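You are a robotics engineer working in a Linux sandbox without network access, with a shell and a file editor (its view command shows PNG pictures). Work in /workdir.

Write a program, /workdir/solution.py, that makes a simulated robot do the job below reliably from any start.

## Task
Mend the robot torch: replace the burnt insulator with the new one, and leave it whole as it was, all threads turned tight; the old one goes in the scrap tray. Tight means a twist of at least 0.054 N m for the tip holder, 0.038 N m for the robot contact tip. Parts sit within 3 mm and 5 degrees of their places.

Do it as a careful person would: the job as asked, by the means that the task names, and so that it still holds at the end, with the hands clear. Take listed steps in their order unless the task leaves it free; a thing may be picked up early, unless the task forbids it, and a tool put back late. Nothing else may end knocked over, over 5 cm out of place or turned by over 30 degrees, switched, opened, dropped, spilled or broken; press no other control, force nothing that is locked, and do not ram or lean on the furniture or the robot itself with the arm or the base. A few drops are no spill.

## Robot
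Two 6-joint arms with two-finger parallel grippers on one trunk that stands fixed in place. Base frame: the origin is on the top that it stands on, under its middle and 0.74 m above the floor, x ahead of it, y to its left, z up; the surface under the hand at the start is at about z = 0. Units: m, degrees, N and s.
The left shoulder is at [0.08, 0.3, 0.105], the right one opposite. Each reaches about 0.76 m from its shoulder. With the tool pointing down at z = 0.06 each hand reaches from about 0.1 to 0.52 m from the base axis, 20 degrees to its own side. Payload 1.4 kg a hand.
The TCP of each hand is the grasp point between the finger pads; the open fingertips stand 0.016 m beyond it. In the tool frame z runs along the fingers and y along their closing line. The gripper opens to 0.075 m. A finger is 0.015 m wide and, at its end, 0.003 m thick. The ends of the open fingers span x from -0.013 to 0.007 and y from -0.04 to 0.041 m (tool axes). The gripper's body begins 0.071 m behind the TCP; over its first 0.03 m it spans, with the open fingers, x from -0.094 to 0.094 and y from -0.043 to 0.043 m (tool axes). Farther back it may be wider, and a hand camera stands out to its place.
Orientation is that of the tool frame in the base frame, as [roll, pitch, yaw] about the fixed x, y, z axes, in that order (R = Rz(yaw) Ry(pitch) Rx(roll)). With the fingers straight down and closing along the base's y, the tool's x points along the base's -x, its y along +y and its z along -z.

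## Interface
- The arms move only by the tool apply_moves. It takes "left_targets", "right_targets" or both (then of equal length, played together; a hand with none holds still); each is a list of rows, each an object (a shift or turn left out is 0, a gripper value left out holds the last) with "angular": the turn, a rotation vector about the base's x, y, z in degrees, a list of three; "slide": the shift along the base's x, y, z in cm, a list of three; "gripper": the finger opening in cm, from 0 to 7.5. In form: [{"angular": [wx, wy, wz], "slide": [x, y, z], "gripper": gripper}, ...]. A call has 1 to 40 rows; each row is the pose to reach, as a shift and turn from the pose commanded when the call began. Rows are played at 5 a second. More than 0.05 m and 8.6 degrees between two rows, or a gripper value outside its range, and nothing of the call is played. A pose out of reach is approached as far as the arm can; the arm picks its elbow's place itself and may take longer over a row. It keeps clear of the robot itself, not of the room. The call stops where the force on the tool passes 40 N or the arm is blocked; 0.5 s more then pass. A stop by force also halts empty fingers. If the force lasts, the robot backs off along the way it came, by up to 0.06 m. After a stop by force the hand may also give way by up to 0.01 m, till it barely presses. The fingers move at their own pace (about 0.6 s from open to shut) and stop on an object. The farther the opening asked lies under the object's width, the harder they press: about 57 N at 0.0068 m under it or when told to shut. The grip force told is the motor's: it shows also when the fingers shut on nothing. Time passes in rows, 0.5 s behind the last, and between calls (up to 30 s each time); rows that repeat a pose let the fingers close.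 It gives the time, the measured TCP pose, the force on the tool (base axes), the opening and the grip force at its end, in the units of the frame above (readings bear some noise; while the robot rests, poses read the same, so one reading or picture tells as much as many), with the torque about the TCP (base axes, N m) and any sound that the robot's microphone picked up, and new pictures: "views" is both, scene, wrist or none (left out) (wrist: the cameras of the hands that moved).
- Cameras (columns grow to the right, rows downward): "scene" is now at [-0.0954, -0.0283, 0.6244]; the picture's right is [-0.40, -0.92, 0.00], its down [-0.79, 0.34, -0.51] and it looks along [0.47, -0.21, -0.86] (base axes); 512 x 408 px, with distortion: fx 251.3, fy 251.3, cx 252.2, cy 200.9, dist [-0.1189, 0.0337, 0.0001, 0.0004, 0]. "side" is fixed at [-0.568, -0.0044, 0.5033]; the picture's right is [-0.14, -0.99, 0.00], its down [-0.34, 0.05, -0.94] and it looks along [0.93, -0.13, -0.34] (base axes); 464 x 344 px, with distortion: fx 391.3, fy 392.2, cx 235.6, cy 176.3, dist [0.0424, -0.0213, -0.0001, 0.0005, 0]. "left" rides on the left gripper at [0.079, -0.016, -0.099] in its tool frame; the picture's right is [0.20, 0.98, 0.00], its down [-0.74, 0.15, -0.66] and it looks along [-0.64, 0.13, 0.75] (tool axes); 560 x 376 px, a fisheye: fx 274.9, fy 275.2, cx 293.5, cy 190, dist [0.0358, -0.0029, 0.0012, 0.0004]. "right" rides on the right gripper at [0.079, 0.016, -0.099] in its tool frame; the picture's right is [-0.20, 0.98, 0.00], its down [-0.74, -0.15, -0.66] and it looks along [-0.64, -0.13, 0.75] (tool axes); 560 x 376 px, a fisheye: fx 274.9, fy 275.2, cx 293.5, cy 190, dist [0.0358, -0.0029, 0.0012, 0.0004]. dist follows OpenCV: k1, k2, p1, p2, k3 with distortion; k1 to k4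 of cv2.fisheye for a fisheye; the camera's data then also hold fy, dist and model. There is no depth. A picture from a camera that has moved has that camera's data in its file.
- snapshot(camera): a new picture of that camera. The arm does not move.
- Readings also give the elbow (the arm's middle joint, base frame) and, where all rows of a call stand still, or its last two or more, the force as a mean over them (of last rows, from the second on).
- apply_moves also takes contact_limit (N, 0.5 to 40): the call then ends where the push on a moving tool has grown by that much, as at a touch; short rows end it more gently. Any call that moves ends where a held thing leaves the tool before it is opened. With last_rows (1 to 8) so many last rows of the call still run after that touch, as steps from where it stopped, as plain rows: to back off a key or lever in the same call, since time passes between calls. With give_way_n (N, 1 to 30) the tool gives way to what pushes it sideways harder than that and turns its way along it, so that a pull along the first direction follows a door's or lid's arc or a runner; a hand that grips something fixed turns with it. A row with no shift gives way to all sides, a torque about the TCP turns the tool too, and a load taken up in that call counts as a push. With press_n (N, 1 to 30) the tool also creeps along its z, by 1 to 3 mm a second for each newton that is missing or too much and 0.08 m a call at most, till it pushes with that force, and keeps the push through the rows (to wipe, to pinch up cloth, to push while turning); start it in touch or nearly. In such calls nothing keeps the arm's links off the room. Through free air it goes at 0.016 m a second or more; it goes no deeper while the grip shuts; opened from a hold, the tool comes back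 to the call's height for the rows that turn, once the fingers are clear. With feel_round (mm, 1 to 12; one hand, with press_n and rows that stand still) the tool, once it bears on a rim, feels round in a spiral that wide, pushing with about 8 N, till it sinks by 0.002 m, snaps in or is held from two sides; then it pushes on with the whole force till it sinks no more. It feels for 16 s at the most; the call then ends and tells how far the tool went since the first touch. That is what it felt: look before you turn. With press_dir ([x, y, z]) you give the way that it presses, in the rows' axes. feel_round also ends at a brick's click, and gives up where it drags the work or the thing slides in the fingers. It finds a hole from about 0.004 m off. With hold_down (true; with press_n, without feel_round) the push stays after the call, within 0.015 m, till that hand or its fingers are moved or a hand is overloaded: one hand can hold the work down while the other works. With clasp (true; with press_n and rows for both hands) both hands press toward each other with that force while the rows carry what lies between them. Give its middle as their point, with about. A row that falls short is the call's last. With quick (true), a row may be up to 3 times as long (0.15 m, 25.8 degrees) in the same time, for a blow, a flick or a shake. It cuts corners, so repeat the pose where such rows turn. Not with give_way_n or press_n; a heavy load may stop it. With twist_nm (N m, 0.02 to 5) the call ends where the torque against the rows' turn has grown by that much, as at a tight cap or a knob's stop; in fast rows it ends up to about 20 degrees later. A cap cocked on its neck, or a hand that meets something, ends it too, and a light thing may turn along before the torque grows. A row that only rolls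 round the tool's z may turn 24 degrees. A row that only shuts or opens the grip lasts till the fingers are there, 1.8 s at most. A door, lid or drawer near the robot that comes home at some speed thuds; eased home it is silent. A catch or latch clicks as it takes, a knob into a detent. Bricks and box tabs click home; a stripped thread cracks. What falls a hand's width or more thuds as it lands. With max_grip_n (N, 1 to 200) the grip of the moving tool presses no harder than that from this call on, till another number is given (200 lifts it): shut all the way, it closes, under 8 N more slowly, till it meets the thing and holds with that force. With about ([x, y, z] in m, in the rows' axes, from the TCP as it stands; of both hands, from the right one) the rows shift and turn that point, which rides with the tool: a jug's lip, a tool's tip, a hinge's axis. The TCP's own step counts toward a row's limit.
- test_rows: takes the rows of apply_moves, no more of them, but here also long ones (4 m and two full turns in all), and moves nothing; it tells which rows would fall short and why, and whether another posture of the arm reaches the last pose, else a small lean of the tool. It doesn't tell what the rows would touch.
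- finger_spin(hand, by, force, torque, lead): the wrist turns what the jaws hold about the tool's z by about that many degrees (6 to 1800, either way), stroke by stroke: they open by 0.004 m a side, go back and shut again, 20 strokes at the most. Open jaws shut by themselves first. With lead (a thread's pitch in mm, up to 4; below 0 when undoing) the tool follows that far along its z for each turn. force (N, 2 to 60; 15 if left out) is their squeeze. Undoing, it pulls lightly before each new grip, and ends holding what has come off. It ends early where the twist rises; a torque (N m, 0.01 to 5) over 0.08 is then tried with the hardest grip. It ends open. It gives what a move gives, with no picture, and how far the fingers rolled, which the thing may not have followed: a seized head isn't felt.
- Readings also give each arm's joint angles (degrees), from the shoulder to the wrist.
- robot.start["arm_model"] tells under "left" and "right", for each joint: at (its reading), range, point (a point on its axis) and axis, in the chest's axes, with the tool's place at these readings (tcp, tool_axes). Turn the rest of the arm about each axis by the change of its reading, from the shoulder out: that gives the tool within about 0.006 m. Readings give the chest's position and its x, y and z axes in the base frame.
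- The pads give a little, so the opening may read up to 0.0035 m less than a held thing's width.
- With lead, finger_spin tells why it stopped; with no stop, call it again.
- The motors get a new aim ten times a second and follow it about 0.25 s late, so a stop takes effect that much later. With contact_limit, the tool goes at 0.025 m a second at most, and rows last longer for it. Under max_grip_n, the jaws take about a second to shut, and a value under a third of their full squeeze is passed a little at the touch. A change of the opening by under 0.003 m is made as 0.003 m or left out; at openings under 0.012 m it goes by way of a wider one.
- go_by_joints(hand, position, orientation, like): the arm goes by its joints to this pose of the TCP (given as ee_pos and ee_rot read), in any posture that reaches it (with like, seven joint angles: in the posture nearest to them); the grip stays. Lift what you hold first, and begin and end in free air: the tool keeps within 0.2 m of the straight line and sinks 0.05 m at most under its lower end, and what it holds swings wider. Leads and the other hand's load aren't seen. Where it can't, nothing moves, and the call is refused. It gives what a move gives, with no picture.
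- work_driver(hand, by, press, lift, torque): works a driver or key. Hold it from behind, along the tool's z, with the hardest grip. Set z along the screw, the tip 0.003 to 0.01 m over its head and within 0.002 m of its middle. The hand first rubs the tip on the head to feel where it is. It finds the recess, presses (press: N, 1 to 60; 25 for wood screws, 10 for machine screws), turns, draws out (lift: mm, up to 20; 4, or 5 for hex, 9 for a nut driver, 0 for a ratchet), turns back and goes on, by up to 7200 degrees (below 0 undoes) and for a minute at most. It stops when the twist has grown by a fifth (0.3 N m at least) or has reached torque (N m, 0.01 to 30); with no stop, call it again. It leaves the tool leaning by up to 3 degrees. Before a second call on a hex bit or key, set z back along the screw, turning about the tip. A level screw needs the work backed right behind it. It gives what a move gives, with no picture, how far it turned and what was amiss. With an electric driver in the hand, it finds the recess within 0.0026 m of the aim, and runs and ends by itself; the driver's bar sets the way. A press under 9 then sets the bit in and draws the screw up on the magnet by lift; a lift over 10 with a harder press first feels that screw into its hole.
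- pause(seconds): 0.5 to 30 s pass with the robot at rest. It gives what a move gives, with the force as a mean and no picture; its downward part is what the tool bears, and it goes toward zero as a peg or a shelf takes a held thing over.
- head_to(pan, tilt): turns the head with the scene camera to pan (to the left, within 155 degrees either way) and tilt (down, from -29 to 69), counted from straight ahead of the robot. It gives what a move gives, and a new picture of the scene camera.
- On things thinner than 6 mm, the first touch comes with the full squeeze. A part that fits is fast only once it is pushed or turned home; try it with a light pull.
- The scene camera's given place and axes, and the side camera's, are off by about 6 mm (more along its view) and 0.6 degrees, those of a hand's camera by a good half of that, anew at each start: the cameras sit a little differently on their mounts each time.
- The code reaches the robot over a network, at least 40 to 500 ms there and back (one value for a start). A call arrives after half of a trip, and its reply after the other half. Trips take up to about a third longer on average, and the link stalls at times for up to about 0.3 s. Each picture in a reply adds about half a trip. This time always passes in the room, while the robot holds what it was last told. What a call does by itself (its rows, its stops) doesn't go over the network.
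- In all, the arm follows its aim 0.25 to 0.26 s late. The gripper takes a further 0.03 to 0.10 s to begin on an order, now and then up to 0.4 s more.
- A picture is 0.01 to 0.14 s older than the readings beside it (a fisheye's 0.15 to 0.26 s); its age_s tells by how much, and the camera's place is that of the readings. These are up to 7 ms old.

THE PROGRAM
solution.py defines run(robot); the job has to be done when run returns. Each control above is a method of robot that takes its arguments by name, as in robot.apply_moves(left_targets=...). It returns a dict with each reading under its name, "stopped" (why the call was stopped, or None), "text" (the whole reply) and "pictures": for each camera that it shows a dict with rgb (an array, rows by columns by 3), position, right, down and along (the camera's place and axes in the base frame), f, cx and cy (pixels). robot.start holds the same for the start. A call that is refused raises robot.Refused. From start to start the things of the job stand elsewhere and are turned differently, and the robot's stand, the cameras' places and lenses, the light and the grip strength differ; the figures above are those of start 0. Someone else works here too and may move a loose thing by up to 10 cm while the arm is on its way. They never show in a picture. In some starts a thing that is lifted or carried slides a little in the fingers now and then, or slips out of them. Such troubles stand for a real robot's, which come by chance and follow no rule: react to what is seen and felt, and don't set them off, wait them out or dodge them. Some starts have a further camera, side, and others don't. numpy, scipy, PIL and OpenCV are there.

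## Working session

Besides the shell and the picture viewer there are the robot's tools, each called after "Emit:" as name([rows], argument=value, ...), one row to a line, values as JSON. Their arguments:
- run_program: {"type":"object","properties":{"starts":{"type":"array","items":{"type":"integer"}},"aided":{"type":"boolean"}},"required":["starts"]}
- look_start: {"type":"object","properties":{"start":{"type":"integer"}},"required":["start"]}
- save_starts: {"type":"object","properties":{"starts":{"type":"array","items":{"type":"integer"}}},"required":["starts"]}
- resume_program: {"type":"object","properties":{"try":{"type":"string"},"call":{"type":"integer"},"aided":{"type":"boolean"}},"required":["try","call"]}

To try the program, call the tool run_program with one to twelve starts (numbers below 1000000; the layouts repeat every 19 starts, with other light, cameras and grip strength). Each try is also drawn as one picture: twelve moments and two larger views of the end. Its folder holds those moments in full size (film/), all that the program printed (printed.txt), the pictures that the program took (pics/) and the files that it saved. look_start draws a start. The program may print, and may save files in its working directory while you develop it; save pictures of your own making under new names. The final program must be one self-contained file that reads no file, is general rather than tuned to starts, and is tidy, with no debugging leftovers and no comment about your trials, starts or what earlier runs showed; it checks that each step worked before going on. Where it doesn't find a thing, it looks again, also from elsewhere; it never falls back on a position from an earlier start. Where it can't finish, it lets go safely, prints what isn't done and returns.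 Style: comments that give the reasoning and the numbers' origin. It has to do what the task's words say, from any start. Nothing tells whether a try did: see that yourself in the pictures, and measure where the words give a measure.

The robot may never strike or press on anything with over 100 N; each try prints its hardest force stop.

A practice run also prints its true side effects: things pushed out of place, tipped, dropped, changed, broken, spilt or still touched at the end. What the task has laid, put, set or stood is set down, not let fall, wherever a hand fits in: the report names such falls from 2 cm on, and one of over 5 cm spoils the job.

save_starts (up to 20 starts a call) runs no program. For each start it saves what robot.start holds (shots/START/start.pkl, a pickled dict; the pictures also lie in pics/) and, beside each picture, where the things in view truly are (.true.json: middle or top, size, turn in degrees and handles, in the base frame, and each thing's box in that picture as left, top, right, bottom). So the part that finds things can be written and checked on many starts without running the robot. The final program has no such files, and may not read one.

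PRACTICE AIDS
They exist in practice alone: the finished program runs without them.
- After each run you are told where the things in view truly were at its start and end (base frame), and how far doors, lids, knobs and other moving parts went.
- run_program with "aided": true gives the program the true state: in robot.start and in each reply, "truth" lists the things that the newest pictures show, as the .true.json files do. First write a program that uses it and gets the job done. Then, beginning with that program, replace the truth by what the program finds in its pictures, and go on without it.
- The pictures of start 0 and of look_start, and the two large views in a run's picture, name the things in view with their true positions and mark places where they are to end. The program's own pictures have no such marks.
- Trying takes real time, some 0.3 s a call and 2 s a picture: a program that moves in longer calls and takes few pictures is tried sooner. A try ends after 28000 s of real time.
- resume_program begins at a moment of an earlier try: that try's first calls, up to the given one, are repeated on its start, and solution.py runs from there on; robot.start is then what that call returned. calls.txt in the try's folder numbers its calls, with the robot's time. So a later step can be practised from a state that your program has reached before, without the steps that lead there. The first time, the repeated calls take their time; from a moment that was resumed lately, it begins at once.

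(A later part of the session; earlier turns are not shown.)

```bash
cd /workdir; cat src/e_room.py src/f_hold.py
```

```text
# ---------------------------------------------------------------- the things

class Part:
    """A round part of the torch. Lengths are given in mm, from pictures of the parts, and kept in m.

    `band` is the stretch of it that has its colour, `seat` the height of its foot on the whole torch,
    `mouth` that of the edge that it must pass on its way there and `over` the top of what it goes onto.
    The fingertips hold it `pinch` above its foot, where it is `across` wide, with `squeeze` newtons;
    when it lies, they take it `lying_pinch` from its foot. Let go within `steady` degrees of upright,
    it comes to stand (a little over half the angle at which it tips).
    """

    def __init__(self, name, colour, shape, squeeze, steady, **lengths):
        self.name, self.colour, self.shape, self.squeeze, self.steady = name, colour, shape, squeeze, steady
        for key, length in lengths.items():
            setattr(self, key, np.multiply(length, MM))


def ring_shape(height):
    return Shape([(0, 10, height, 10)], [(height, 10, Shape.TOP), (height, 6.5, Shape.BORE), (0, 10, Shape.BOTTOM)])


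INSULATOR = dict(radius=10, height=12, band=(1, 11), seat=70, mouth=82, over=82, pinch=3, lying_pinch=6, across=20)
BURNT = Part("burnt insulator", "dark", ring_shape(12), 25, 35, **INSULATOR)
FRESH = Part("new insulator", "red", ring_shape(12), 25, 35, **INSULATOR)
DIFFUSER = Part("diffuser", "white", ring_shape(18), 25, 28,
                radius=10, height=18, band=(1, 17), seat=94, mouth=134, over=140, pinch=4, lying_pinch=9, across=20)
NOZZLE = Part("nozzle", "copper",
              Shape([(1, 13.35, 6, 13.35), (11, 14, 20, 14), (25, 13.35, 62, 13.35), (66, 13.35, 94, 10.2)],
                    [(94, 10.2, Shape.TOP), (0, 13.35, Shape.BOTTOM)]), 50, 9,
              radius=14, height=94, band=(8, 80), seat=48, mouth=112, over=140, pinch=35, lying_pinch=58, across=26.7)
# The tip stays in its holder: 9 mm of thread, a hexagon 17 across and 12 high, a neck, and the tip from 40 up.
# It is carried by the neck, where it can slide a long way before it leaves the fingers.
HOLDER = Part("tip holder", "copper",
              Shape([(24, 6.1, 38, 6.1), (41, 6, 59, 6), (61, 5.7, 67, 3.4)],
                    [(67, 3.4, Shape.TOP), (40, 6.05, Shape.SEAM), (9, 9.1, Shape.BOTTOM)]), 45, 5,
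              radius=10, height=67, band=(42, 64), seat=73, mouth=82, over=82, pinch=25, lying_pinch=52, across=12.2)
HEXAGON = 17 * MM
TRAY_AREA, TRAY_FLOOR = 0.011, 0.004


def colours(view):
    """Masks of a picture's colours, judged against the grey table top so that the light drops out."""
    if not hasattr(view, "colours"):
        rgb = cv2.GaussianBlur(view.rgb.astype(np.float32), (0, 0), 0.8) + 1
        h, w = rgb.shape[:2]
        grid = np.dstack(np.meshgrid(np.arange(w), np.arange(h)))
        free = view.shows(grid, 0) & ~view.hidden
        level = np.log(rgb)
        tint = level[..., [0, 2]] - level[..., 1:2]
        spots = view.on_plane(grid[::4, ::4], 0.0)
        table = (free & (np.abs(tint).max(2) < 0.16) & (rgb[..., 1] > 45))[::4, ::4]
        table &= np.linalg.norm(spots - [0.25, 0.0, 0.0], axis=2) < 0.55
        grey = np.median(level[::4, ::4][table], 0) if table.sum() > 20 else np.log([110.0] * 3)
        r, g, b = np.moveaxis(level - grey, 2, 0)
        hue, rich, light = np.degrees(np.arctan2(g - b, r - g)), np.hypot(r - g, g - b), np.exp(g)
        # Measured hues: insulator 11, nozzle and tip 42 to 46, brass 70, tray 78; their richness is 0.65 and more.
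        masks = {"red": (np.abs(hue) < 26) & (rich > 0.5) & (r > -1.2),
                 "copper": (hue > 28) & (hue < 57) & (rich > 0.52) & (r > -1.2),
                 "yellow": (hue > 68) & (hue < 95) & (rich > 0.9) & (r > -0.4),
                 "white": (light > 1.15 * cv2.blur(light, (41, 41))) & (light > 0.7) & (rich < 0.35),
                 "pale": (light > 0.62) & (rich < 0.35),
                 "dark": (light < 0.55) & (rich < 0.5) & (r > g),
                 "shade": (light < 0.58) & (rich < 0.3),
                 "table": (rich < 0.11) & (light > 0.58) & (light < 1.45)}
        view.colours = {name: mask & free for name, mask in masks.items()}
        view.colours["seen"] = free
    return view.colours


def looked_up(view, mask, points):
    """The mask's value at the pixels of points; False outside the picture."""
    pixels = view.pixels(points)
    inside = view.shows(pixels, 1) & ((points - view.p) @ view.R[:, 2] > 0.5 * np.linalg.norm(points - view.p, axis=-1))
    u, v = np.moveaxis(np.where(inside[..., None], np.round(pixels), 0).astype(int), -1, 0)
    return mask[v, u] & inside


def blobs(view, colour, z, area):
    """Patches of a colour with about this area (m2), lying on the table or in the tray: their places at height z.

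    The best come first. The ground round them tells the real parts from those printed on the leaflet.
    """
    masks = colours(view)
    _, _, stats, middles = cv2.connectedComponentsWithStats(masks[colour].astype(np.uint8))
    around = np.array([heading(a) * r for a in range(0, 360, 15) for r in np.sqrt(area) + np.array([0.01, 0.025, 0.04])])
    found = []
    for pixels, middle in zip(stats[1:, cv2.CC_STAT_AREA], middles[1:]):
        point = view.on_plane(middle, z)
        size = pixels * (norm(point - view.p) / view.focal[0]) ** 2 / area
        if 0.15 < size < 3 and norm(point[:2]) < 0.8:
            ring = at_height(point, 0.0) + around
            ground = masks["table"] | (masks["yellow"] & (colour != "yellow"))
            bare = looked_up(view, ground, ring).sum() / (looked_up(view, masks["seen"], ring).sum() + 5)
            if bare > 0.2:
                found.append((min(size, 1 / size) * min(bare, 0.5), point))
    return [point for _, point in sorted(found, key=lambda f: -f[0])]


def square_of_shifts(half, step):
    line = np.arange(-half, half + step / 2, step)
    return np.array([(x, y, 0.0) for x in line for y in line])


def part_blobs(view, part, z):
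    """Where a part may have the middle of its colour, if that is at height z."""
    return blobs(view, part.colour, z, 2 * part.radius * max(np.ptp(part.band) * 0.8, 2 * part.radius))


def coloured(view, part, foot, axis=UP):
    """The share of the part's visible middle that has its colour, for one foot or for rows of them."""
    toward = unit(np.cross(axis, np.cross(view.p - np.atleast_2d(foot).mean(0), axis)))
    line = np.linspace(*part.band, 9)[:, None] * axis
    points = foot[..., None, :] + np.vstack([line + turn(axis * a) @ toward * part.across * 0.35 for a in (-30, 30)])
    masks = colours(view)
    colour = "pale" if part.colour == "white" else part.colour  # white is grey in the hand's shadow
    return looked_up(view, masks[colour], points).sum(-1) / (looked_up(view, masks["seen"], points).sum(-1) + 1)


def best_place(view, part, foot, shifts, axis=UP):
    """(score, foot) of the shifted place where outline and colour agree best with the picture."""
    score = search_shape([view], part.shape, foot, shifts, axis) + 0.5 * coloured(view, part, foot + shifts, axis)
    return score.max(), foot + shifts[score.argmax()]


def refit(views, part, foot, axis, shift, tilt=0.01):
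    """fit_shape for a part; where the colour is wrong, none of the outline counts."""
    foot, axis, share = fit_shape(views, part.shape, foot, axis, part.pinch, shift, tilt)
    return foot, axis, share * (np.mean([coloured(view, part, foot, axis) for view in views]) > 0.3)


def sight(views, part, foot, half):
    """The foot of a part that stands upright within `half` of there, at that height; None if it doesn't."""
    shifts = square_of_shifts(half, max(0.7 * MM, half / 20))
    foot = foot + shifts[search_shape(views, part.shape, foot, shifts).argmax()]
    foot, _, share = refit(views, part, foot, UP, (3, 3, 0.6))
    return foot if share > 0.5 else None


def find_pose(views, part, point, floor):
    """(foot, axis) of a part whose colour shows at this point in the last view; None if it isn't there.

    It may stand on the level `floor`, or lie on the table in any direction. The other views then
    tell how far it is from the camera, since it may have come to rest on something.
    """
    view, shifts = views[-1], square_of_shifts(0.012 + part.height / 10, 1.3 * MM)

    def guess(axis, z):
        foot = view.on_plane(view.pixels(point), z) - axis * part.band.mean()
        return *best_place(view, part, foot, shifts, axis), axis

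    def fitted(_, foot, axis):
        nearer = np.arange(-12, 30)[:, None] * MM * unit(view.p - foot - axis * part.band.mean())
        foot = foot + nearer[search_shape(views, part.shape, foot, nearer, axis).argmax()]
        return refit(views, part, foot, axis, (3, 3, 3), 0.01 if axis is UP else 5)

    poses = [fitted(*guess(UP, floor + part.band.mean()))]
    if poses[0][2] < 0.72:
        # Steps that move the part's ends by about 2 mm.
        lying = [guess(heading(a), part.across / 2) for a in np.arange(0, 360, min(15, 0.3 / part.height))]
        poses += [fitted(*g) for g in sorted(lying, key=lambda g: -g[0])[:6]]
    foot, axis, share = max(poses, key=lambda pose: pose[2])
    return (foot, axis) if share > 0.58 else None


def in_tray(view, point):
    """Whether the picture shows the tray's yellow all round a point."""
    circle = point + np.array([0.022 * heading(a) for a in range(0, 360, 20)])
    seen = looked_up(view, colours(view)["seen"] & ~view.carried, circle)
    return looked_up(view, colours(view)["yellow"], circle)[seen].sum() > 0.7 * seen.sum()


def intersect(sightings, z):
    """The foot that best suits (view, foot) pairs and a height known to 0.7 mm.

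    The first joint's play shifts each view by about 0.8 mm. The last view is that of the arm as
    it stands, so it counts most.
    """
    H = np.outer(UP, UP) / 0.7 ** 2
    g = H @ UP * z
    for k, (view, foot) in enumerate(sightings):
        ray = unit(foot - view.p)
        across = (np.eye(3) - np.outer(ray, ray)) / (0.25 if k == len(sightings) - 1 else 0.8) ** 2
        H, g = H + across, g + across @ foot
    return np.linalg.solve(H, g)


def silhouette(view, feet, axis, radius, height):
    """A mask of a cylinder in a picture, or of the hull of several."""
    out = unit(np.cross(axis, [0.3, 0.9, 0.1]))
    circle = turn(np.arange(0, 360, 30.0)[:, None] * axis) @ out * radius
    points = np.vstack([foot + axis * z + circle for foot in np.atleast_2d(feet) for z in (0, height)])
    mask = np.zeros(view.rgb.shape[:2], np.uint8)
    if ((points - view.p) @ view.R[:, 2]).min() > 0.01:
        cv2.fillConvexPoly(mask, cv2.convexHull(np.round(view.pixels(points)).astype(np.int32)), 1)
    return mask > 0


def beside(points, feet):
    """Each point's level distance from the nearest of one or more feet."""
    return np.min([np.linalg.norm((points - foot)[..., :2], axis=-1) for foot in np.atleast_2d(feet)], 0)


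class Room:
    """What the hand must keep clear of: upright posts, points on tall things, and a map of the bare table."""

    CELL = 4 * MM
    CORNER = np.array([-0.2, -0.8])
    LOW = 0.027  # whatever covers the table is taken to be as high as the tray,
    CLAMP, CLAMP_REACH = 0.05, 0.125  # but near the torch as high as its clamp

    def __init__(self):
        self.cells = np.dstack([*np.meshgrid(np.arange(260.0), np.arange(400.0), indexing="ij"), np.zeros((260, 400))])
        self.cells[..., :2] = self.CORNER + self.cells[..., :2] * self.CELL
        self.bare = np.zeros((260, 400), bool)
        self.posts = {}  # name: (foot, radius, top); a lying part has a row of feet
        self.cloud = None
        self.to_low = self.to_clamp = np.zeros((260, 400))

    def add_points(self, points):
        """Keep the calibration's points that lie on something tall, such as the leaflet. Lone ones are mismatches."""
        points = points[(points[:, 2] > 0.06) & (beside(points, self.posts["torch"][0]) > 0.07)]
        if len(points) > 2:
            points = points[cKDTree(points).query(points, 3)[0][:, 2] < 0.03]
        self.cloud = cKDTree(points) if len(points) else None

    def add_views(self, views, found=None):
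        """Where these pictures show the table steeply enough, it is bare if one of them says so.

        What hides behind a post stays as it was known, except round the post of a part just `found`,
        which earlier pictures will have put on the map as clutter.
        """
        if found is not None:
            self.bare |= beside(self.cells, self.posts[found][0]) < found.radius + 0.012
        seen, bare = np.zeros_like(self.bare), np.zeros_like(self.bare)
        for view in views:
            masks = colours(view)
            grain = np.ones((7, 7) if view.fisheye else (5, 5), np.uint8)
            # Thin grey strips are the torch's steel, not the table.
            table = cv2.morphologyEx(masks["table"].astype(np.uint8), cv2.MORPH_OPEN, grain) > 0
            behind = ~masks["seen"] | view.carried
            for feet, radius, top in self.posts.values():
                behind |= silhouette(view, feet * [1, 1, 0], UP, radius + 4 * MM, top + 4 * MM) & ~table
            # Shadows can't be told from dark things, so they leave the map as it is.
            behind = cv2.dilate((behind | masks["shade"]).astype(np.uint8), grain) > 0
            steep = beside(self.cells, view.p) < 2 * view.p[2]
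            seen |= steep & looked_up(view, ~behind, self.cells)
            bare |= steep & looked_up(view, table, self.cells)
        covered = cv2.morphologyEx((seen & ~bare).astype(np.uint8), cv2.MORPH_OPEN, np.ones((2, 2), np.uint8)) > 0
        self.bare = np.where(seen | bare, ~covered, self.bare)
        near = beside(self.cells, self.posts["torch"][0]) < self.CLAMP_REACH
        self.to_low = distance_transform_edt(self.bare) * self.CELL
        self.to_clamp = distance_transform_edt(self.bare | ~near) * self.CELL

    def on_map(self, values, points):
        return sample(values, ((points[..., :2] - self.CORNER) / self.CELL)[..., ::-1])

    def gaps(self, points, ignore=()):
        """Each point's distance from the nearest thing; 0 inside it."""
        above = lambda top: np.maximum(points[..., 2] - top, 0)
        gap = np.minimum(np.hypot(self.on_map(self.to_low, points), above(self.LOW)),
                         np.hypot(self.on_map(self.to_clamp, points), above(self.CLAMP)))
        for name, (feet, radius, top) in self.posts.items():
            if name not in ignore:
                gap = np.minimum(gap, np.hypot(np.maximum(beside(points, feet) - radius, 0), above(top)))
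        if self.cloud is not None:
            gap = np.minimum(gap, np.maximum(self.cloud.query(points, distance_upper_bound=0.1)[0] - 0.02, 0))
        return gap


def hand_points(opening):
    """Points all over the hand, in its frame: fingers that widen to their rail, the body and the camera's bracket."""
    points = []
    for z in (16, 8, 0, -10, -20, -30, -42, -54):
        back, thick = np.interp(z, (-54, -38, 16), (-92, -56, -7)), np.interp(z, (-54, -12, 16), (25, 8, 3))
        points += [(x, side * (opening / MM / 2 + y), z) for x in np.linspace(back, 7, int((7 - back) / 15) + 2)
                   for side in (-1, 1) for y in (0, thick)]
    points += [(x, y, -66) for x in np.linspace(-94, 94, 13) for y in np.linspace(-52, 52, 8)]
    points += [(x, y, z) for x in (-94, -45, 0, 50, 105) for y in (-52, -17, 17, 52) for z in (-95, -130)]
    return np.array(points) * MM


# ---------------------------------------------------------------- a part in the fingers

def in_tool_frame(view):
    """A hand's picture posed in the tool frame. What lies between the fingers is hidden by their fronts alone."""
    at, axes = view.tool_R.T @ (view.p - view.tool_p), view.tool_R.T @ view.R
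    view = copy.copy(view)
    view.__dict__.pop("colours", None)
    view.hidden = gripper_mask(view, at, axes, 1, FINGER_HULL[FINGER_HULL[:, 0] >= 0])
    colours(view)
    view.p, view.R = at, axes
    return view


class Hold:
    """How a part sits between the fingers: its foot and its axis in the tool frame."""

    PINCH = np.array([1.0, 0.0, 15.5]) * MM  # the middle of the fingertips' edges
    CORNER = 4.5 * MM  # how far their corners lie from it; leaning lowers one of them

    def __init__(self, part, foot, axis, sound=True):
        self.part, self.foot, self.axis = part, foot, axis
        self.sound = sound  # known well enough to put the part on the torch
        self.pinch = max((self.PINCH - foot) @ axis, 0.0)
        self.skew = turn(np.degrees(np.cross(axis, unit(axis * [1, 0, 1]))))
        upright = np.degrees(np.arctan2(-axis[0], -axis[2]))
        # The tool's lean for setting the part down. Beyond -30 or 36 degrees, each degree brings the gripper's
        # body 2.2 mm nearer the table. So the part may have to be let go tilted, or else be laid down.
        spare = self.pinch / (2.2 * MM)
        self.lean = float(np.clip(upright, -30 - spare, 36 + spare))
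        if abs(upright - self.lean) > part.steady:
            self.lean = upright - 90 * np.sign(upright)
        self.tilt = abs(upright - self.lean)
        self.lift = part.radius * np.sin(np.radians(self.tilt)) * UP  # of the foot's middle, when the part touches down

    @classmethod
    def planned(cls, part, lean, pinch=None):
        """The hold on an upright part, with the fingertips' lowest corner `pinch` above its foot."""
        axis = tool_axes(0, lean).T @ UP
        return cls(part, cls.PINCH - axis * ((pinch or part.pinch) + cls.CORNER * abs(axis[0])), axis)

    def pose(self, foot, yaw):
        """The tool's pose that stands the part on this point."""
        R = tool_axes(yaw, self.lean) @ self.skew
        return foot - R @ self.foot, R

    def points(self):
        circle = turn(np.arange(0, 360, 60.0)[:, None] * self.axis) @ [0.0, self.part.radius, 0.0]
        return np.vstack([self.foot + self.axis * z + circle for z in np.linspace(0, self.part.height, 4)])

    def as_seen(self, view):
        """The hold that a picture from the hand shows: this very one, unless the part has moved in the fingers."""
        part, pivot = self.part, self.foot + self.axis * self.pinch
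        view = in_tool_frame(view)

        def oddness(foot, axis):
            """A part slides along its axis as a rule; one picture hardly tells a swing from a sideways shift."""
            aside = norm(np.cross(pivot - foot, axis))
            return 0.004 * angle_between(axis, self.axis) + 0.015 * aside / MM

        foot, axis, share = refit([view], part, self.foot, self.axis, (1, 0.4, 3), 3)
        if share < 0.72:
            moves = np.array(list(itertools.product(np.arange(-2 * MM, part.height - self.pinch, MM), np.arange(-3, 4) * MM)))
            guesses = []
            for swing, skew in itertools.product(range(-42, 43, 3), (-6, 0, 6) if part is NOZZLE else (0,)):
                turned = turn([skew, swing, 0]) @ self.axis
                shifts = moves @ [-turned, np.cross([0, 1, 0], turned)]
                score, place = best_place(view, part, pivot - turned * self.pinch, shifts, turned)
                guesses.append((score - oddness(place, turned), place, turned))
            fits = [refit([view], part, *guess[1:], (1.5, 0.4, 3), 3) for guess in sorted(guesses, key=lambda g: -g[0])[:6]]
            foot, axis, _ = max([(foot, axis, share + 0.2)] + fits, key=lambda fit: fit[2] - oddness(*fit[:2]))
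        moved, swung = norm(foot + axis * self.pinch - pivot), angle_between(axis, self.axis)
        ends = [view.pixels(f + part.band[:, None] * a) for f, a in ((foot, axis), (self.foot, self.axis))]
        # On a part that has not moved, the fit is off by up to 3 mm and 4 degrees, and its ends by 5 pixels.
        if (moved < 3.5 * MM and swung < 4.5) or np.abs(ends[0] - ends[1])[:, 1].max() < 5:
            return self
        return Hold(part, foot, axis, self.sound and moved < 6 * MM and swung < 10)


ON_HEXAGON = Hold.planned(HOLDER, 0, 12.5 * MM)  # the fingertips stay 3 mm above the insulator
ON_TIP = Hold.planned(HOLDER, 0, 45.5 * MM)
```

```bash
cd /workdir; cat dev/x.py dev/drop.py dev/show.py dev/ed.py; cat src/d_shape.py
```

```text
# ---- dev helpers: logging round the real program
import pickle, copy, time, traceback, sys
np.set_printoptions(precision=2,suppress=True,linewidth=190)
import builtins
def log(*a):
    with open('log.txt','a') as f: builtins.print(*a,file=f)
def say(*a): log('>>>',*a); builtins.print(*a)
class Rec:
    def __init__(s,robot,n=0): s._r=robot; s.n=n; s.start=robot.start; s.Refused=robot.Refused; s.last=robot.start
    def __getattr__(s,k):
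        f=getattr(s._r,k)
        def g(**kw):
            r=f(**kw); s.n+=1; s.last=r
            extra=[l for l in r['text'].split('\n') if l.startswith(('heard','stopped')) or 'short' in l]
            if extra: log(f"    ![{s.n}] t={r.get('t')} {extra}")
            return r
        return g
def slim(w): return {k:v for k,v in w.__dict__.items() if k not in ('tones','colours','gradients')}
def load_views(path):
    out=[]
    ds=[]
    with open(path,'rb') as f:
        while f.peek(1):
            d=pickle.load(f); ds+=d if isinstance(d,list) else [d]
    for d in ds:
        if d['hidden'].ndim==1: d['hidden']=np.unpackbits(d['hidden']).reshape(d['rgb'].shape[:2])>0
        v=View.__new__(View); v.carried=np.zeros(d['rgb'].shape[:2],bool); v.__dict__.update(d); out.append(v)
    return out
def truth(r,name):
    for t in r.get('truth',[]) or []:
        if name in t['name'] and 'centre' in t: return t
PARTS={p.name:p for p in (NOZZLE,DIFFUSER,HOLDER,BURNT,FRESH)}
class Pk(pickle.Pickler):
    def persistent_id(s,o):
        if isinstance(o,Part): return 'P'+o.name
        if isinstance(o,Rec): return 'R'
        if isinstance(o,type) and o in (Job,Hand,Chain,Room,Hold,View): return 'C'+o.__name__
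def unpickle(path,robot=None):
    class U(pickle.Unpickler):
        def persistent_load(s,k): return robot if k=='R' else PARTS[k[1:]] if k[0]=='P' else globals()[k[1:]]
    return U(open(path,'rb')).load()
LOG=[]; VIEWS=[]; DEV={}
def _wrap(cls,name,after):
    f=getattr(cls,name)
    def g(self,*a,**k):
        r=f(self,*a,**k); after(self,r,*a,**k); return r
    setattr(cls,name,g)
def _sent(h,r,aims,opening=None,**o):
    LOG.append(dict(n=h.robot.n,t=h.reply['t'],aim=np.array(aims[-1]),q=h.q.copy(),p=h.pose()[0],sag=h.sag.copy(),F=h.force,T=h.torque,w=h.width,o=o,opening=opening,stop=r))
_wrap(Hand,'send',_sent)
def _looked(h,v):
    v.n=h.robot.n; v.truth=h.robot.last.get('truth'); j=DEV.get('job'); v.stage=DEV.get('stage')
    v.held=None if j is None or j.hold is None else (j.hold.part.name,j.hold.lean,j.hold.foot.copy(),j.hold.axis.copy())
    d=slim(v); d['hidden']=np.packbits(d['hidden']); d.pop('carried',None)
    with open('all.views','ab') as f: pickle.dump(d,f)
_wrap(Hand,'look',_looked)
def at(j): return f"[{j.robot.n}|{j.hand.reply['t']:.0f}s]"
def tt(j,part):
    t=truth(j.robot.last,{'nozzle':'nozzle','diffuser':'diffuser'}.get(part.name,part.name))
    return '' if not t else f" *{t['centre']} y{t['yaw']} t{t['tilt']}"
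FITS=[]; _refit=refit
def refit(*a):
    r=_refit(*a); FITS.append(r); del FITS[:-40]; return r
_as=Hold.as_seen
def _as_seen(h,view):
    FITS.clear(); r=_as(h,view); j=DEV.get('job')
    def d(f): return f"d={(f[0]+f[1]*h.pinch-h.foot-h.axis*h.pinch)*1000} a={np.degrees(np.cross(h.axis,f[1]))[:2]} s={f[2]:.2f}"
    w=max(FITS[1:],key=lambda f:f[2],default=None)
    if j: log(f"  {at(j)} hold {h.part.name} {d(FITS[0])}"+(f" | wide {d(w)}" if w else '')+(' CHANGED' if r is not h else '')+tt(j,h.part))
    return r
Hold.as_seen=_as_seen
_wrap(Job,'height_on_torch',lambda j,r,part,view: log(f"  {at(j)} seat {part.name} dz={(FITS[-1][0][2]-part.seat)*1000:.1f} share {FITS[-1][2]:.2f}{tt(j,part)}"))
_wrap(Job,'inspect',lambda j,r,part,point,floor: log(f"  {at(j)} inspect {part.name} at {point*1000} -> "+(f"foot {j.feet[part]*1000} axis {j.axes[part]} share {max(f[2] for f in FITS[-7:]):.2f}" if r else 'no')+tt(j,part)))
_wrap(Job,'close_on',lambda j,r,part: log(f"  {at(j)} grip {part.name} w={j.hand.width*1000:.1f} lean {j.hold.lean:.1f} tilt {j.hold.tilt:.0f} yaw {wrap(j.hand.yaw()-j.outward(j.hand.pose()[0])):.0f} at {j.held_foot()*1000}"))
_wrap(Job,'let_go',lambda j,r,foot: log(f"  {at(j)} let go at {foot*1000} r={beside(foot,j.hand.chain.foot):.2f}"))
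_ins=Job.insert; _br=Job.bring; PECKS=[]
def _bring(j,foot,yaw,step=0.004,**o):
    r=_br(j,foot,yaw,step,**o)
    if step==0.0015: PECKS.append(np.r_[(turn(-UP*yaw)@(j.held_foot()-DEV['axis']))[:2],r]*1000)
    return r
def _insert(j,axis,mouth,rest,yaw):
    PECKS.clear(); DEV['axis']=axis; part=j.hold.part
    try: _ins(j,axis,mouth,rest,yaw)
    finally: log(f"  {at(j)} pecks {len(PECKS)}: "+' '.join('(%.1f %.1f %.1f)'%tuple(p) for p in PECKS)+(f" dz={(j.feet[part][2]-rest)*1000:.1f}" if part in j.feet else ''))
Job.bring=_bring; Job.insert=_insert
_wrap(Job,'twist',lambda j,r,hold,z,lag,most: log(f"  {at(j)} twist {r} lags",np.array([abs(e['aim'][5]-e['sag'][5]-e['q'][5]) for e in LOG[-8:]]).round(1)))
def _surveyed(j,r):
    t=truth(j.robot.start,'nozzle')
    log(f"  {at(j)} offset {j.hand.offset} mount {j.hand.mount} torch {j.torch*1000} {t and t['centre']} cloud {j.room.cloud and j.room.cloud.n}")
_wrap(Job,'survey',_surveyed)
_steps=Job.steps
def _logged_steps(job):
    def step(k,name,f):
        def g():
            DEV['stage']=k; DEV['job']=job
            if job.hand is not None:
                reply,job.hand.reply=job.hand.reply,None
                with open(f'{k}.ck','wb') as o: Pk(o).dump((job.robot.n,job.__dict__))
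                job.hand.reply=reply
            log(f"{k} {name} (call {job.robot.n}, real {time.time()-DEV['t0']:.0f}s)"); sys.stdout.flush()
            try: f()
            except Exception: log(''.join(l for l in traceback.format_exc().splitlines(True) if 'File' in l or l[0]!=' ')[-500:]); raise
        return name,g
    return [step(k,*s) for k,s in enumerate(_steps(job))][DEV.get('first',0):DEV.get('last',99)]
Job.steps=_logged_steps
_run=run
def run(robot):
    DEV['t0']=time.time(); robot=Rec(robot); globals()['print']=say
    if DEV.get('resume'):
        robot.n,state=unpickle('/workdir/runs/%s/%d.ck'%(DEV['resume'],DEV['first']),robot)
        def init(job,r): job.__dict__.update(state); job.hand.reply=robot.start
        Job.__init__=init
    try: _run(robot)
    finally:
        pickle.dump(LOG,open('send.pkl','wb'))
        import resource; log(f"end real {time.time()-DEV['t0']:.0f}s cpu {time.process_time():.0f}s mem {resource.getrusage(0).ru_maxrss//1024}MB")
# dev test: let parts fall on purpose, at a random place of a carry, to practise the recovery
_go=Job.go
def _dropping_go(j,path,opening=None):
    if 'rng' not in DEV:
        DEV['rng']=np.random.default_rng(int(abs(j.robot.start['pictures']['scene']['f'])*1000)+DEV.get('seed',0))
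        DEV['drops']=set(DEV['rng'].choice(DEV.get('among',[1,2,3,4,5,6,8,9]),DEV.get('count',3),replace=False))
    if j.hold is not None and DEV['stage'] in DEV['drops']:
        DEV['drops'].discard(DEV['stage']); k=1+int(DEV['rng'].random()*(len(path)-1))
        j.hand.follow(path[:k]); log(f"  TEST DROP {j.hold.part.name} from {j.held_foot()*1000}")
        j.hand.grip(j.hand.width+0.008); j.hand.grip(0.0); j.check_grip()
    return _go(j,path,opening)
Job.go=_dropping_go
import sys; sys.path.insert(0,'/workdir/dev')
exec(open('/workdir/dev/core.py').read()); exec(open('/workdir/dev/x.py').read())
def crop(v,point,w=110,h=150,k=3,marks=()):
    m=np.round(v.pixels(point)).astype(int); im=cv2.resize(v.rgb[...,::-1],None,fx=k,fy=k,interpolation=cv2.INTER_CUBIC)
    for px,col in marks:
        for p in px: cv2.circle(im,tuple(np.round(p*k+(k-1)/2).astype(int)),1,col,-1)
    m=np.clip(m,0,np.array(v.rgb.shape[1::-1])-1)
    im=cv2.copyMakeBorder(im,h*k,h*k,w*k,w*k,0); out=im[(m[1]+h-h//2)*k:(m[1]+h-h//2+h)*k,(m[0]+w-w//2)*k:(m[0]+w-w//2+w)*k]
    return np.ascontiguousarray(out[::-1,::-1] if v.fisheye else out)
def sheet(ims,cols,path='/workdir/pics/a.png'):
    ims=list(ims)+[np.zeros_like(ims[0])]*(-len(ims)%cols)
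    cv2.imwrite(path,np.vstack([np.hstack(ims[i:i+cols]) for i in range(0,len(ims),cols)]))
def rep(f,a,b):
    f='/workdir/src/'+f; s=open(f).read(); assert s.count(a)==1,(f,a,s.count(a)); open(f,'w').write(s.replace(a,b))
def between(f,a,b,new):
    f='/workdir/src/'+f; s=open(f).read(); assert s.count(a)==1,(a,s.count(a)); i=s.index(a); k=s.index(b,i); open(f,'w').write(s[:i]+new+s[k:])


# ---------------------------------------------------------------- round parts in pictures

class Shape:
    """A round part's edges, in mm from its foot: flanks (z0, r0, z1, r1) and rims (z, r, kind).

    Of a top or bottom rim the arc on the part's outline counts, of a seam the near arc, and of a
    bore the whole circle at the end that faces the eye, unless that is seen almost edge on.
    """

    TOP, BOTTOM, SEAM, BORE = range(4)

    def __init__(self, flanks=(), rims=()):
        self.flanks = np.zeros((0, 3))  # height, radius, slope
        for z0, r0, z1, r1 in flanks:
            f = np.linspace(0, 1, int((z1 - z0) / 2) + 3)[1:-1, None]
            slope = (r1 - r0) / (z1 - z0)
            self.flanks = np.vstack([self.flanks, [z0 * MM, r0 * MM, slope] + f * [z1 - z0, r1 - r0, 0] * MM])
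        self.rims = np.array([(z * MM, r * MM, np.radians(a), kind) for z, r, kind in rims
                              for a in (range(0, 360, 15) if kind == self.BORE else range(-70, 71, 14))])

    def edges(self, eye, foot, axis):
        """Points on the edges as seen from `eye`, and the edges' directions there."""
        height = (eye - foot) @ axis
        toward = eye - foot - height * axis
        x = unit(toward)
        y = np.cross(axis, x)
        z, r, slope = np.tile(self.flanks, (2, 1)).T
        # A flank's outline is where its normal stands square to the line of sight.
        graze = np.arccos(np.clip((r - slope * (z - height)) / max(norm(toward), 1e-6), -1, 1))
        edge_on = np.abs(height - self.rims[:, 0] / 2) < 0.4 * norm(toward)
        rim_z, rim_r, rim_angle, kind = self.rims[~(edge_on & (self.rims[:, 3] == self.BORE))].T
        far = kind == np.where(height > rim_z, self.TOP, self.BOTTOM)
        rim_z = np.where((kind == self.BORE) & (height < rim_z / 2), 0.0, rim_z)
        angle = np.r_[graze * np.repeat([-1, 1], len(self.flanks)), rim_angle + np.pi * far][:, None]
        out, around = np.cos(angle) * x + np.sin(angle) * y, np.cos(angle) * y - np.sin(angle) * x
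        points = foot + np.r_[z, rim_z][:, None] * axis + np.r_[r, rim_r][:, None] * out
        return points, np.vstack([axis + slope[:, None] * out[:len(z)], around[len(z):]])

    def outline(self, view, foot, axis):
        """Points on the edges, their pixels, and the edges' normals in the picture."""
        points, along = self.edges(view.p, foot, axis)
        pixels = view.pixels(points)
        along = unit(view.pixels(points + 1e-4 * along) - pixels)
        return points, pixels, np.c_[along[:, 1], -along[:, 0]]


def tones(view):
    """The picture as lightness and two colour differences, scaled so that exposure matters little."""
    if not hasattr(view, "tones"):
        rgb = cv2.GaussianBlur(view.rgb.astype(np.float32), (0, 0), 0.6)
        r, g, b = np.moveaxis(rgb / np.percentile(rgb[::4, ::4].mean(2), 75), 2, 0)
        view.tones = np.dstack([(r + g + b) / 3, r - g, 0.7 * ((r + g) / 2 - b)]).astype(np.float32)
    return view.tones


def gradients(view):
    if not hasattr(view, "gradients"):
        soft = cv2.GaussianBlur(tones(view), (0, 0), 1.0)
        view.gradients = cv2.Sobel(soft, cv2.CV_32F, 1, 0) / 8, cv2.Sobel(soft, cv2.CV_32F, 0, 1) / 8
    return view.gradients


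def unhidden(view, pixels):
    """Which pixels lie in the picture and clear of the hand."""
    u, v = np.clip(np.round(pixels), 0, np.array(view.rgb.shape[1::-1]) - 1).astype(int).T
    return view.shows(pixels) & ~view.hidden[v, u].T


def find_edges(view, pixels, normals, reach):
    """The strongest edge within `reach` of each pixel, along its normal: offsets and strengths."""
    offsets = np.arange(-reach - 2, reach + 2.01, 0.25)
    along = np.c_[-normals[:, 1], normals[:, 0]]
    line = pixels[:, None] + offsets[:, None] * normals[:, None]
    profile = sum(sample(tones(view), line + k * along[:, None]) for k in (-1, 0, 1)) / 3
    rise = np.linalg.norm(4 * gaussian_filter1d(profile, 2, axis=1, order=1), axis=2)[:, 8:-8]
    shift, strength = peak(rise, offsets[8:-8])
    return shift, np.where(np.abs(shift) < reach - 0.2, strength, 0.0)


def search_shape(views, shape, foot, shifts, axis=UP):
    """How well the pictures' edges agree with the shape at each of the shifted places."""
    total, count = np.zeros(len(shifts)), np.zeros(len(shifts))
    for view in views:
        gx, gy = gradients(view)
        points, _, normals = shape.outline(view, foot, axis)
        nx, ny = normals.T[:, :, None]
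        pixels = view.pixels(points + shifts[:, None])
        seen = unhidden(view, pixels)
        u, v = np.moveaxis(np.where(seen[..., None], np.round(pixels), 0).astype(int), 2, 0)
        across = np.linalg.norm(gx[v, u] * nx + gy[v, u] * ny, axis=2)
        lengthwise = np.linalg.norm(gy[v, u] * nx - gx[v, u] * ny, axis=2)
        total += (np.clip(across - lengthwise, -0.02, 0.05) * seen).sum(1)
        count += seen.sum(1)
    return total / (count + 20) / 0.05


def fit_shape(views, shape, foot, axis, pivot, shift, tilt):
    """Fit a shape to the pictures' edges, from a pose that is known to about `shift` and `tilt`.

    `shift` is in mm along x, y and z, at the height `pivot` on the axis; `tilt` is in degrees.
    Returns foot, axis, and the share of the visible outline that was found on an edge.
    """
    spread, x = np.array([*shift, tilt, tilt, tilt], float), np.zeros(6)

    def placed():
        new = turn(x[3:]) @ axis
        return foot + x[:3] * MM + (axis - new) * pivot, new

    for reach in (4, 3, 2, 2, 1.5):
        H, g, found, shown = np.diag(spread ** -2), -x / spread ** 2, 0, 0
        for view in views:
            points, pixels, normals = shape.outline(view, *placed())
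            offset, strength = find_edges(view, pixels, normals, reach)
            arms = points - foot - x[:3] * MM - axis * pivot
            J = slopes(lambda y: (view.pixels(points + y[:3] * MM + np.cross(np.radians(y[3:]), arms)) * normals).sum(1),
                       np.zeros(6), 1e-3)[1]
            seen = unhidden(view, pixels)
            # Neighbouring samples err alike, so each counts as good to a pixel rather than to a third of one.
            weight = seen * np.clip(strength / 0.05 - 0.3, 0, 1) / (1 + (offset / (reach / 3)) ** 2)
            H += J.T @ (J * weight[:, None])
            g += J.T @ (offset * weight)
            found, shown = found + (seen & (strength > 0.02) & (np.abs(offset) < 1)).sum(), shown + seen.sum()
        x += np.linalg.solve(H, g)
    return *placed(), found / (shown + 5)
```

```bash
cd /workdir; for s in 1 2 14; do echo "=== $s"; cut -c1-210 runs/024_start$s/log.txt | tail -32; done
```

```text
=== 1
  TEST DROP diffuser from [310.76 385.89 119.84]
    ![84] t=174.6 ['heard: thud']
>>> Trying again: the diffuser left the fingers.
  [89|185s] inspect diffuser at [310.86 385.7    9.  ] -> foot [311.63 387.76   0.  ] axis [-0. -0.  1.] share 0.89 *[0.311, 0.385, 0.009] y-110.0 t0
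  [93|192s] grip diffuser w=18.8 lean 6.0 tilt 0 yaw 30 at [312.3  387.22  -0.28]
  [95|195s] hold diffuser d=[-0.53  0.01  0.28] a=[-0.26 -0.58] s=0.56 | wide d=[-1.67  0.26  1.71] a=[-0.37 -0.55] s=0.64 *[0.313, 0.385, 0.029] y-110.0 t0
  [97|198s] hold diffuser d=[-0.65  0.06  0.3 ] a=[-0.43 -0.94] s=0.58 | wide d=[-1.94  0.3   1.71] a=[-0.59 -2.32] s=0.62 *[0.31, 0.381, 0.043] y-111.0 t0
  [99|202s] hold diffuser d=[-0.78  0.1   0.44] a=[-0.38 -0.97] s=0.60 | wide d=[-1.82  0.28  1.76] a=[-0.33 -1.12] s=0.61 *[0.308, 0.381, 0.014] y-110.0 t0
  [102|207s] let go at [309.57 384.79   0.  ] r=0.27
3 unscrew the tip holder (call 104, real 366s)
  [146|340s] grip tip holder w=11.5 lean 6.0 tilt 0 yaw 0 at [381.96 267.45  77.  ]
  [149|344s] hold tip holder d=[-0.28  0.01 -0.59] a=[ 0.03 -0.35] s=0.47 | wide d=[-2.29  0.1   1.87] a=[0.6  1.62] s=0.61 *[0.383, 0.266, 0.108] y41.0 t0
  [153|352s] inspect diffuser at [308.97 384.94   9.  ] -> foot [306.68 383.44   4.18] axis [-0.  0.  1.] share 0.69 *[0.309, 0.382, 0.009] y-111.0 t0
  [155|356s] hold tip holder d=[-0.84 -0.09 -0.19] a=[-0.5  -0.21] s=0.59 | wide d=[-2.66  0.21  2.56] a=[-0.5   2.74] s=0.71 *[0.308, 0.381, 0.056] y64.0 t0
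  [162|367s] let go at [306.93 383.54  11.56] r=0.26
  [162|367s] pecks 1: (-0.7 0.1 -0.3) dz=-1.6
4 put the burnt insulator in the tray (call 164, real 603s)
  [167|378s] grip burnt insulator w=19.0 lean -4.8 tilt 0 yaw 0 at [381.95 267.34  70.  ]
  [170|382s] hold burnt insulator d=[-0.17  0.17  1.24] a=[ 0.71 -1.08] s=0.78 *[0.384, 0.266, 0.093] y-131.0 t0
Traceback (most recent call last):
  File "solution.py", line 1964, in g
  File "solution.py", line 1829, in <lambda>
  File "solution.py", line 1817, in shift
  File "solution.py", line 1676, in scrap
  File "solution.py", line 1672, in find_tray
<run_path>.Trouble: the tray was not found

>>> Stopped: the tray was not found. Not done: put the burnt insulator in the tray; fit the new insulator; screw in the tip holder; tighten the contact tip; fit the diffuser; push on the nozzle.
  [179|399s] hold burnt insulator d=[-0.2   0.2   1.18] a=[-0.13 -2.15] s=0.82 *[0.369, 0.122, 0.041] y130.0 t1
  [181|402s] hold burnt insulator d=[0.05 0.12 0.86] a=[-0.48 -2.71] s=0.82 *[0.372, 0.122, 0.01] y130.0 t1
  [183|405s] let go at [366.38 120.05   0.  ] r=0.36
end real 659s cpu 21s mem 255MB
=== 2
  TEST DROP diffuser from [ 251.7  -310.65  160.82]
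    ![66] t=122.2 ['heard: thud']
>>> Trying again: the diffuser left the fingers.
  [71|139s] inspect diffuser at [ 252.15 -310.69    9.  ] -> foot [ 252.16 -311.42    0.  ] axis [-0.  0.  1.] share 0.90 *[0.257, -0.313, 0.009] y-75.0 t0
  [76|147s] grip diffuser w=19.1 lean 6.0 tilt 0 yaw 45 at [ 252.   -311.37    0.11]
  [78|149s] hold diffuser d=[-1.39  0.03  0.47] a=[ 0.35 -1.98] s=0.91 *[0.258, -0.313, 0.031] y-75.0 t0
  [80|152s] hold diffuser d=[-1.39  0.04  0.48] a=[ 0.31 -2.05] s=0.91 *[0.256, -0.31, 0.044] y-75.0 t0
  [82|155s] hold diffuser d=[-1.41  0.02  0.46] a=[ 0.4  -2.11] s=0.91 *[0.258, -0.309, 0.015] y-74.0 t0
  [84|158s] let go at [ 250.83 -308.19    0.  ] r=0.19
3 unscrew the tip holder (call 86, real 290s)
  [128|286s] grip tip holder w=11.2 lean -5.0 tilt 0 yaw -0 at [ 293.21 -178.3    77.  ]
  [131|289s] hold tip holder d=[ 0.18 -0.2   1.34] a=[0.02 0.61] s=0.79 *[0.3, -0.182, 0.109] y132.0 t1
  [135|299s] inspect diffuser at [ 251.47 -307.35    9.  ] -> foot [ 251.41 -307.53    0.  ] axis [-0.  0.  1.] share 0.87 *[0.256, -0.309, 0.009] y-74.0 t0
  [137|303s] hold tip holder d=[ 0.14 -0.23  1.39] a=[-0.19  0.63] s=0.81 *[0.256, -0.311, 0.053] y103.0 t0
  [145|314s] let go at [ 252.63 -306.87    8.57] r=0.20
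  [145|314s] pecks 1: (-0.5 0.2 -0.4) dz=-0.4
4 put the burnt insulator in the tray (call 147, real 525s)
  [153|327s] grip burnt insulator w=18.7 lean 6.0 tilt 0 yaw -0 at [ 293.07 -178.02   70.  ]
  [156|331s] hold burnt insulator d=[-0.24  0.17  0.26] a=[-0.48 -1.42] s=0.71 | wide d=[-1.03 -0.02  1.14] a=[-0.44 -3.5 ] s=0.74 *[0.3, -0.181, 0.094] y-47.0 t0
Traceback (most recent call last):
  File "solution.py", line 1964, in g
  File "solution.py", line 1829, in <lambda>
  File "solution.py", line 1817, in shift
  File "solution.py", line 1676, in scrap
  File "solution.py", line 1672, in find_tray
<run_path>.Trouble: the tray was not found

>>> Stopped: the tray was not found. Not done: put the burnt insulator in the tray; fit the new insulator; screw in the tip holder; tighten the contact tip; fit the diffuser; push on the nozzle.
  [165|346s] hold burnt insulator d=[-0.85  0.06  0.95] a=[ 0.23 -1.94] s=0.66 | wide d=[-2.17 -0.28  2.48] a=[ 0.19 -5.01] s=0.70 *[0.343, -0.052, 0.042] y43.0 t0
  [167|349s] hold burnt insulator d=[-0.82  0.02  0.86] a=[ 0.21 -2.22] s=0.69 | wide d=[-1.61 -0.18  1.84] a=[ 0.22 -3.51] s=0.71 *[0.342, -0.053, 0.011] y43.0 t0
  [169|352s] let go at [336.21 -48.57   0.  ] r=0.37
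end real 586s cpu 15s mem 252MB
=== 14
  TEST DROP diffuser from [384.87 196.09 161.42]
    ![52] t=99.6 ['heard: thud']
>>> Trying again: the diffuser left the fingers.
  [57|110s] inspect diffuser at [385.  195.6   9. ] -> foot [385.2  195.37  -0.  ] axis [-0.  0.  1.] share 0.82 *[0.394, 0.201, 0.009] y-147.0 t0
  [62|119s] grip diffuser w=19.1 lean 14.0 tilt 0 yaw 15 at [385.55 195.65   0.21]
  [64|121s] hold diffuser d=[-0.86  0.03  0.8 ] a=[ 0.45 -1.54] s=0.73 *[0.394, 0.201, 0.03] y-147.0 t0
  [66|126s] hold diffuser d=[-0.66  0.1   0.73] a=[-0.21 -0.39] s=0.66 | wide d=[-0.82  0.14  1.03] a=[-0.2   0.03] s=0.70 *[0.391, 0.132, 0.045] y-127.0 t1
  [68|129s] hold diffuser d=[-0.74  0.11  0.74] a=[-0.06 -0.7 ] s=0.67 | wide d=[-1.68  0.34  2.02] a=[ 0.12 -0.96] s=0.69 *[0.389, 0.132, 0.014] y-127.0 t0
  [70|132s] let go at [381.76 126.42   0.  ] r=0.37
3 unscrew the tip holder (call 72, real 249s)
  [116|265s] grip tip holder w=11.6 lean 6.0 tilt 0 yaw 0 at [375.88 261.14  77.  ]
  [119|269s] hold tip holder d=[-0.5  -0.15  0.69] a=[ 0.56 -0.04] s=0.55 | wide d=[1.91 0.15 1.93] a=[0.45 7.29] s=0.70 *[0.383, 0.268, 0.108] y45.0 t0
  [123|279s] inspect diffuser at [382.2  126.17   9.  ] -> foot [382.42 126.54   0.  ] axis [-0.  0.  1.] share 0.86 *[0.39, 0.132, 0.009] y-127.0 t0
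  [125|283s] hold tip holder d=[-0.8  -0.07  0.63] a=[ 0.11 -0.18] s=0.64 | wide d=[-2.16  0.17  2.86] a=[-0.81  1.55] s=0.65 *[0.391, 0.134, 0.054] y24.0 t0
  [136|298s] let go at [384.6  126.09   9.29] r=0.38
  [136|298s] pecks 1: (-0.5 0.5 -0.5) dz=0.3
4 put the burnt insulator in the tray (call 138, real 504s)
  [143|311s] grip burnt insulator w=18.8 lean -4.7 tilt 0 yaw -0 at [375.94 261.68  70.  ]
  [146|315s] hold burnt insulator d=[0.29 0.3  2.38] a=[ 0.58 -0.14] s=0.69 | wide d=[0.68 0.23 1.75] a=[-0.   -4.19] s=0.78 *[0.385, 0.267, 0.095] y-135.0 t0
Traceback (most recent call last):
  File "solution.py", line 1964, in g
  File "solution.py", line 1829, in <lambda>
  File "solution.py", line 1817, in shift
  File "solution.py", line 1676, in scrap
  File "solution.py", line 1672, in find_tray
<run_path>.Trouble: the tray was not found

>>> Stopped: the tray was not found. Not done: put the burnt insulator in the tray; fit the new insulator; screw in the tip holder; tighten the contact tip; fit the diffuser; push on the nozzle.
  [155|330s] hold burnt insulator d=[0.59 0.24 1.8 ] a=[-0.12 -2.6 ] s=0.77 *[0.275, 0.058, 0.042] y-177.0 t0
  [157|334s] hold burnt insulator d=[0.87 0.24 1.42] a=[ 0.03 -3.42] s=0.79 *[0.276, 0.06, 0.011] y-177.0 t0
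  [159|337s] let go at [266.59  53.77   0.  ] r=0.33
end real 560s cpu 12s mem 265MB
```

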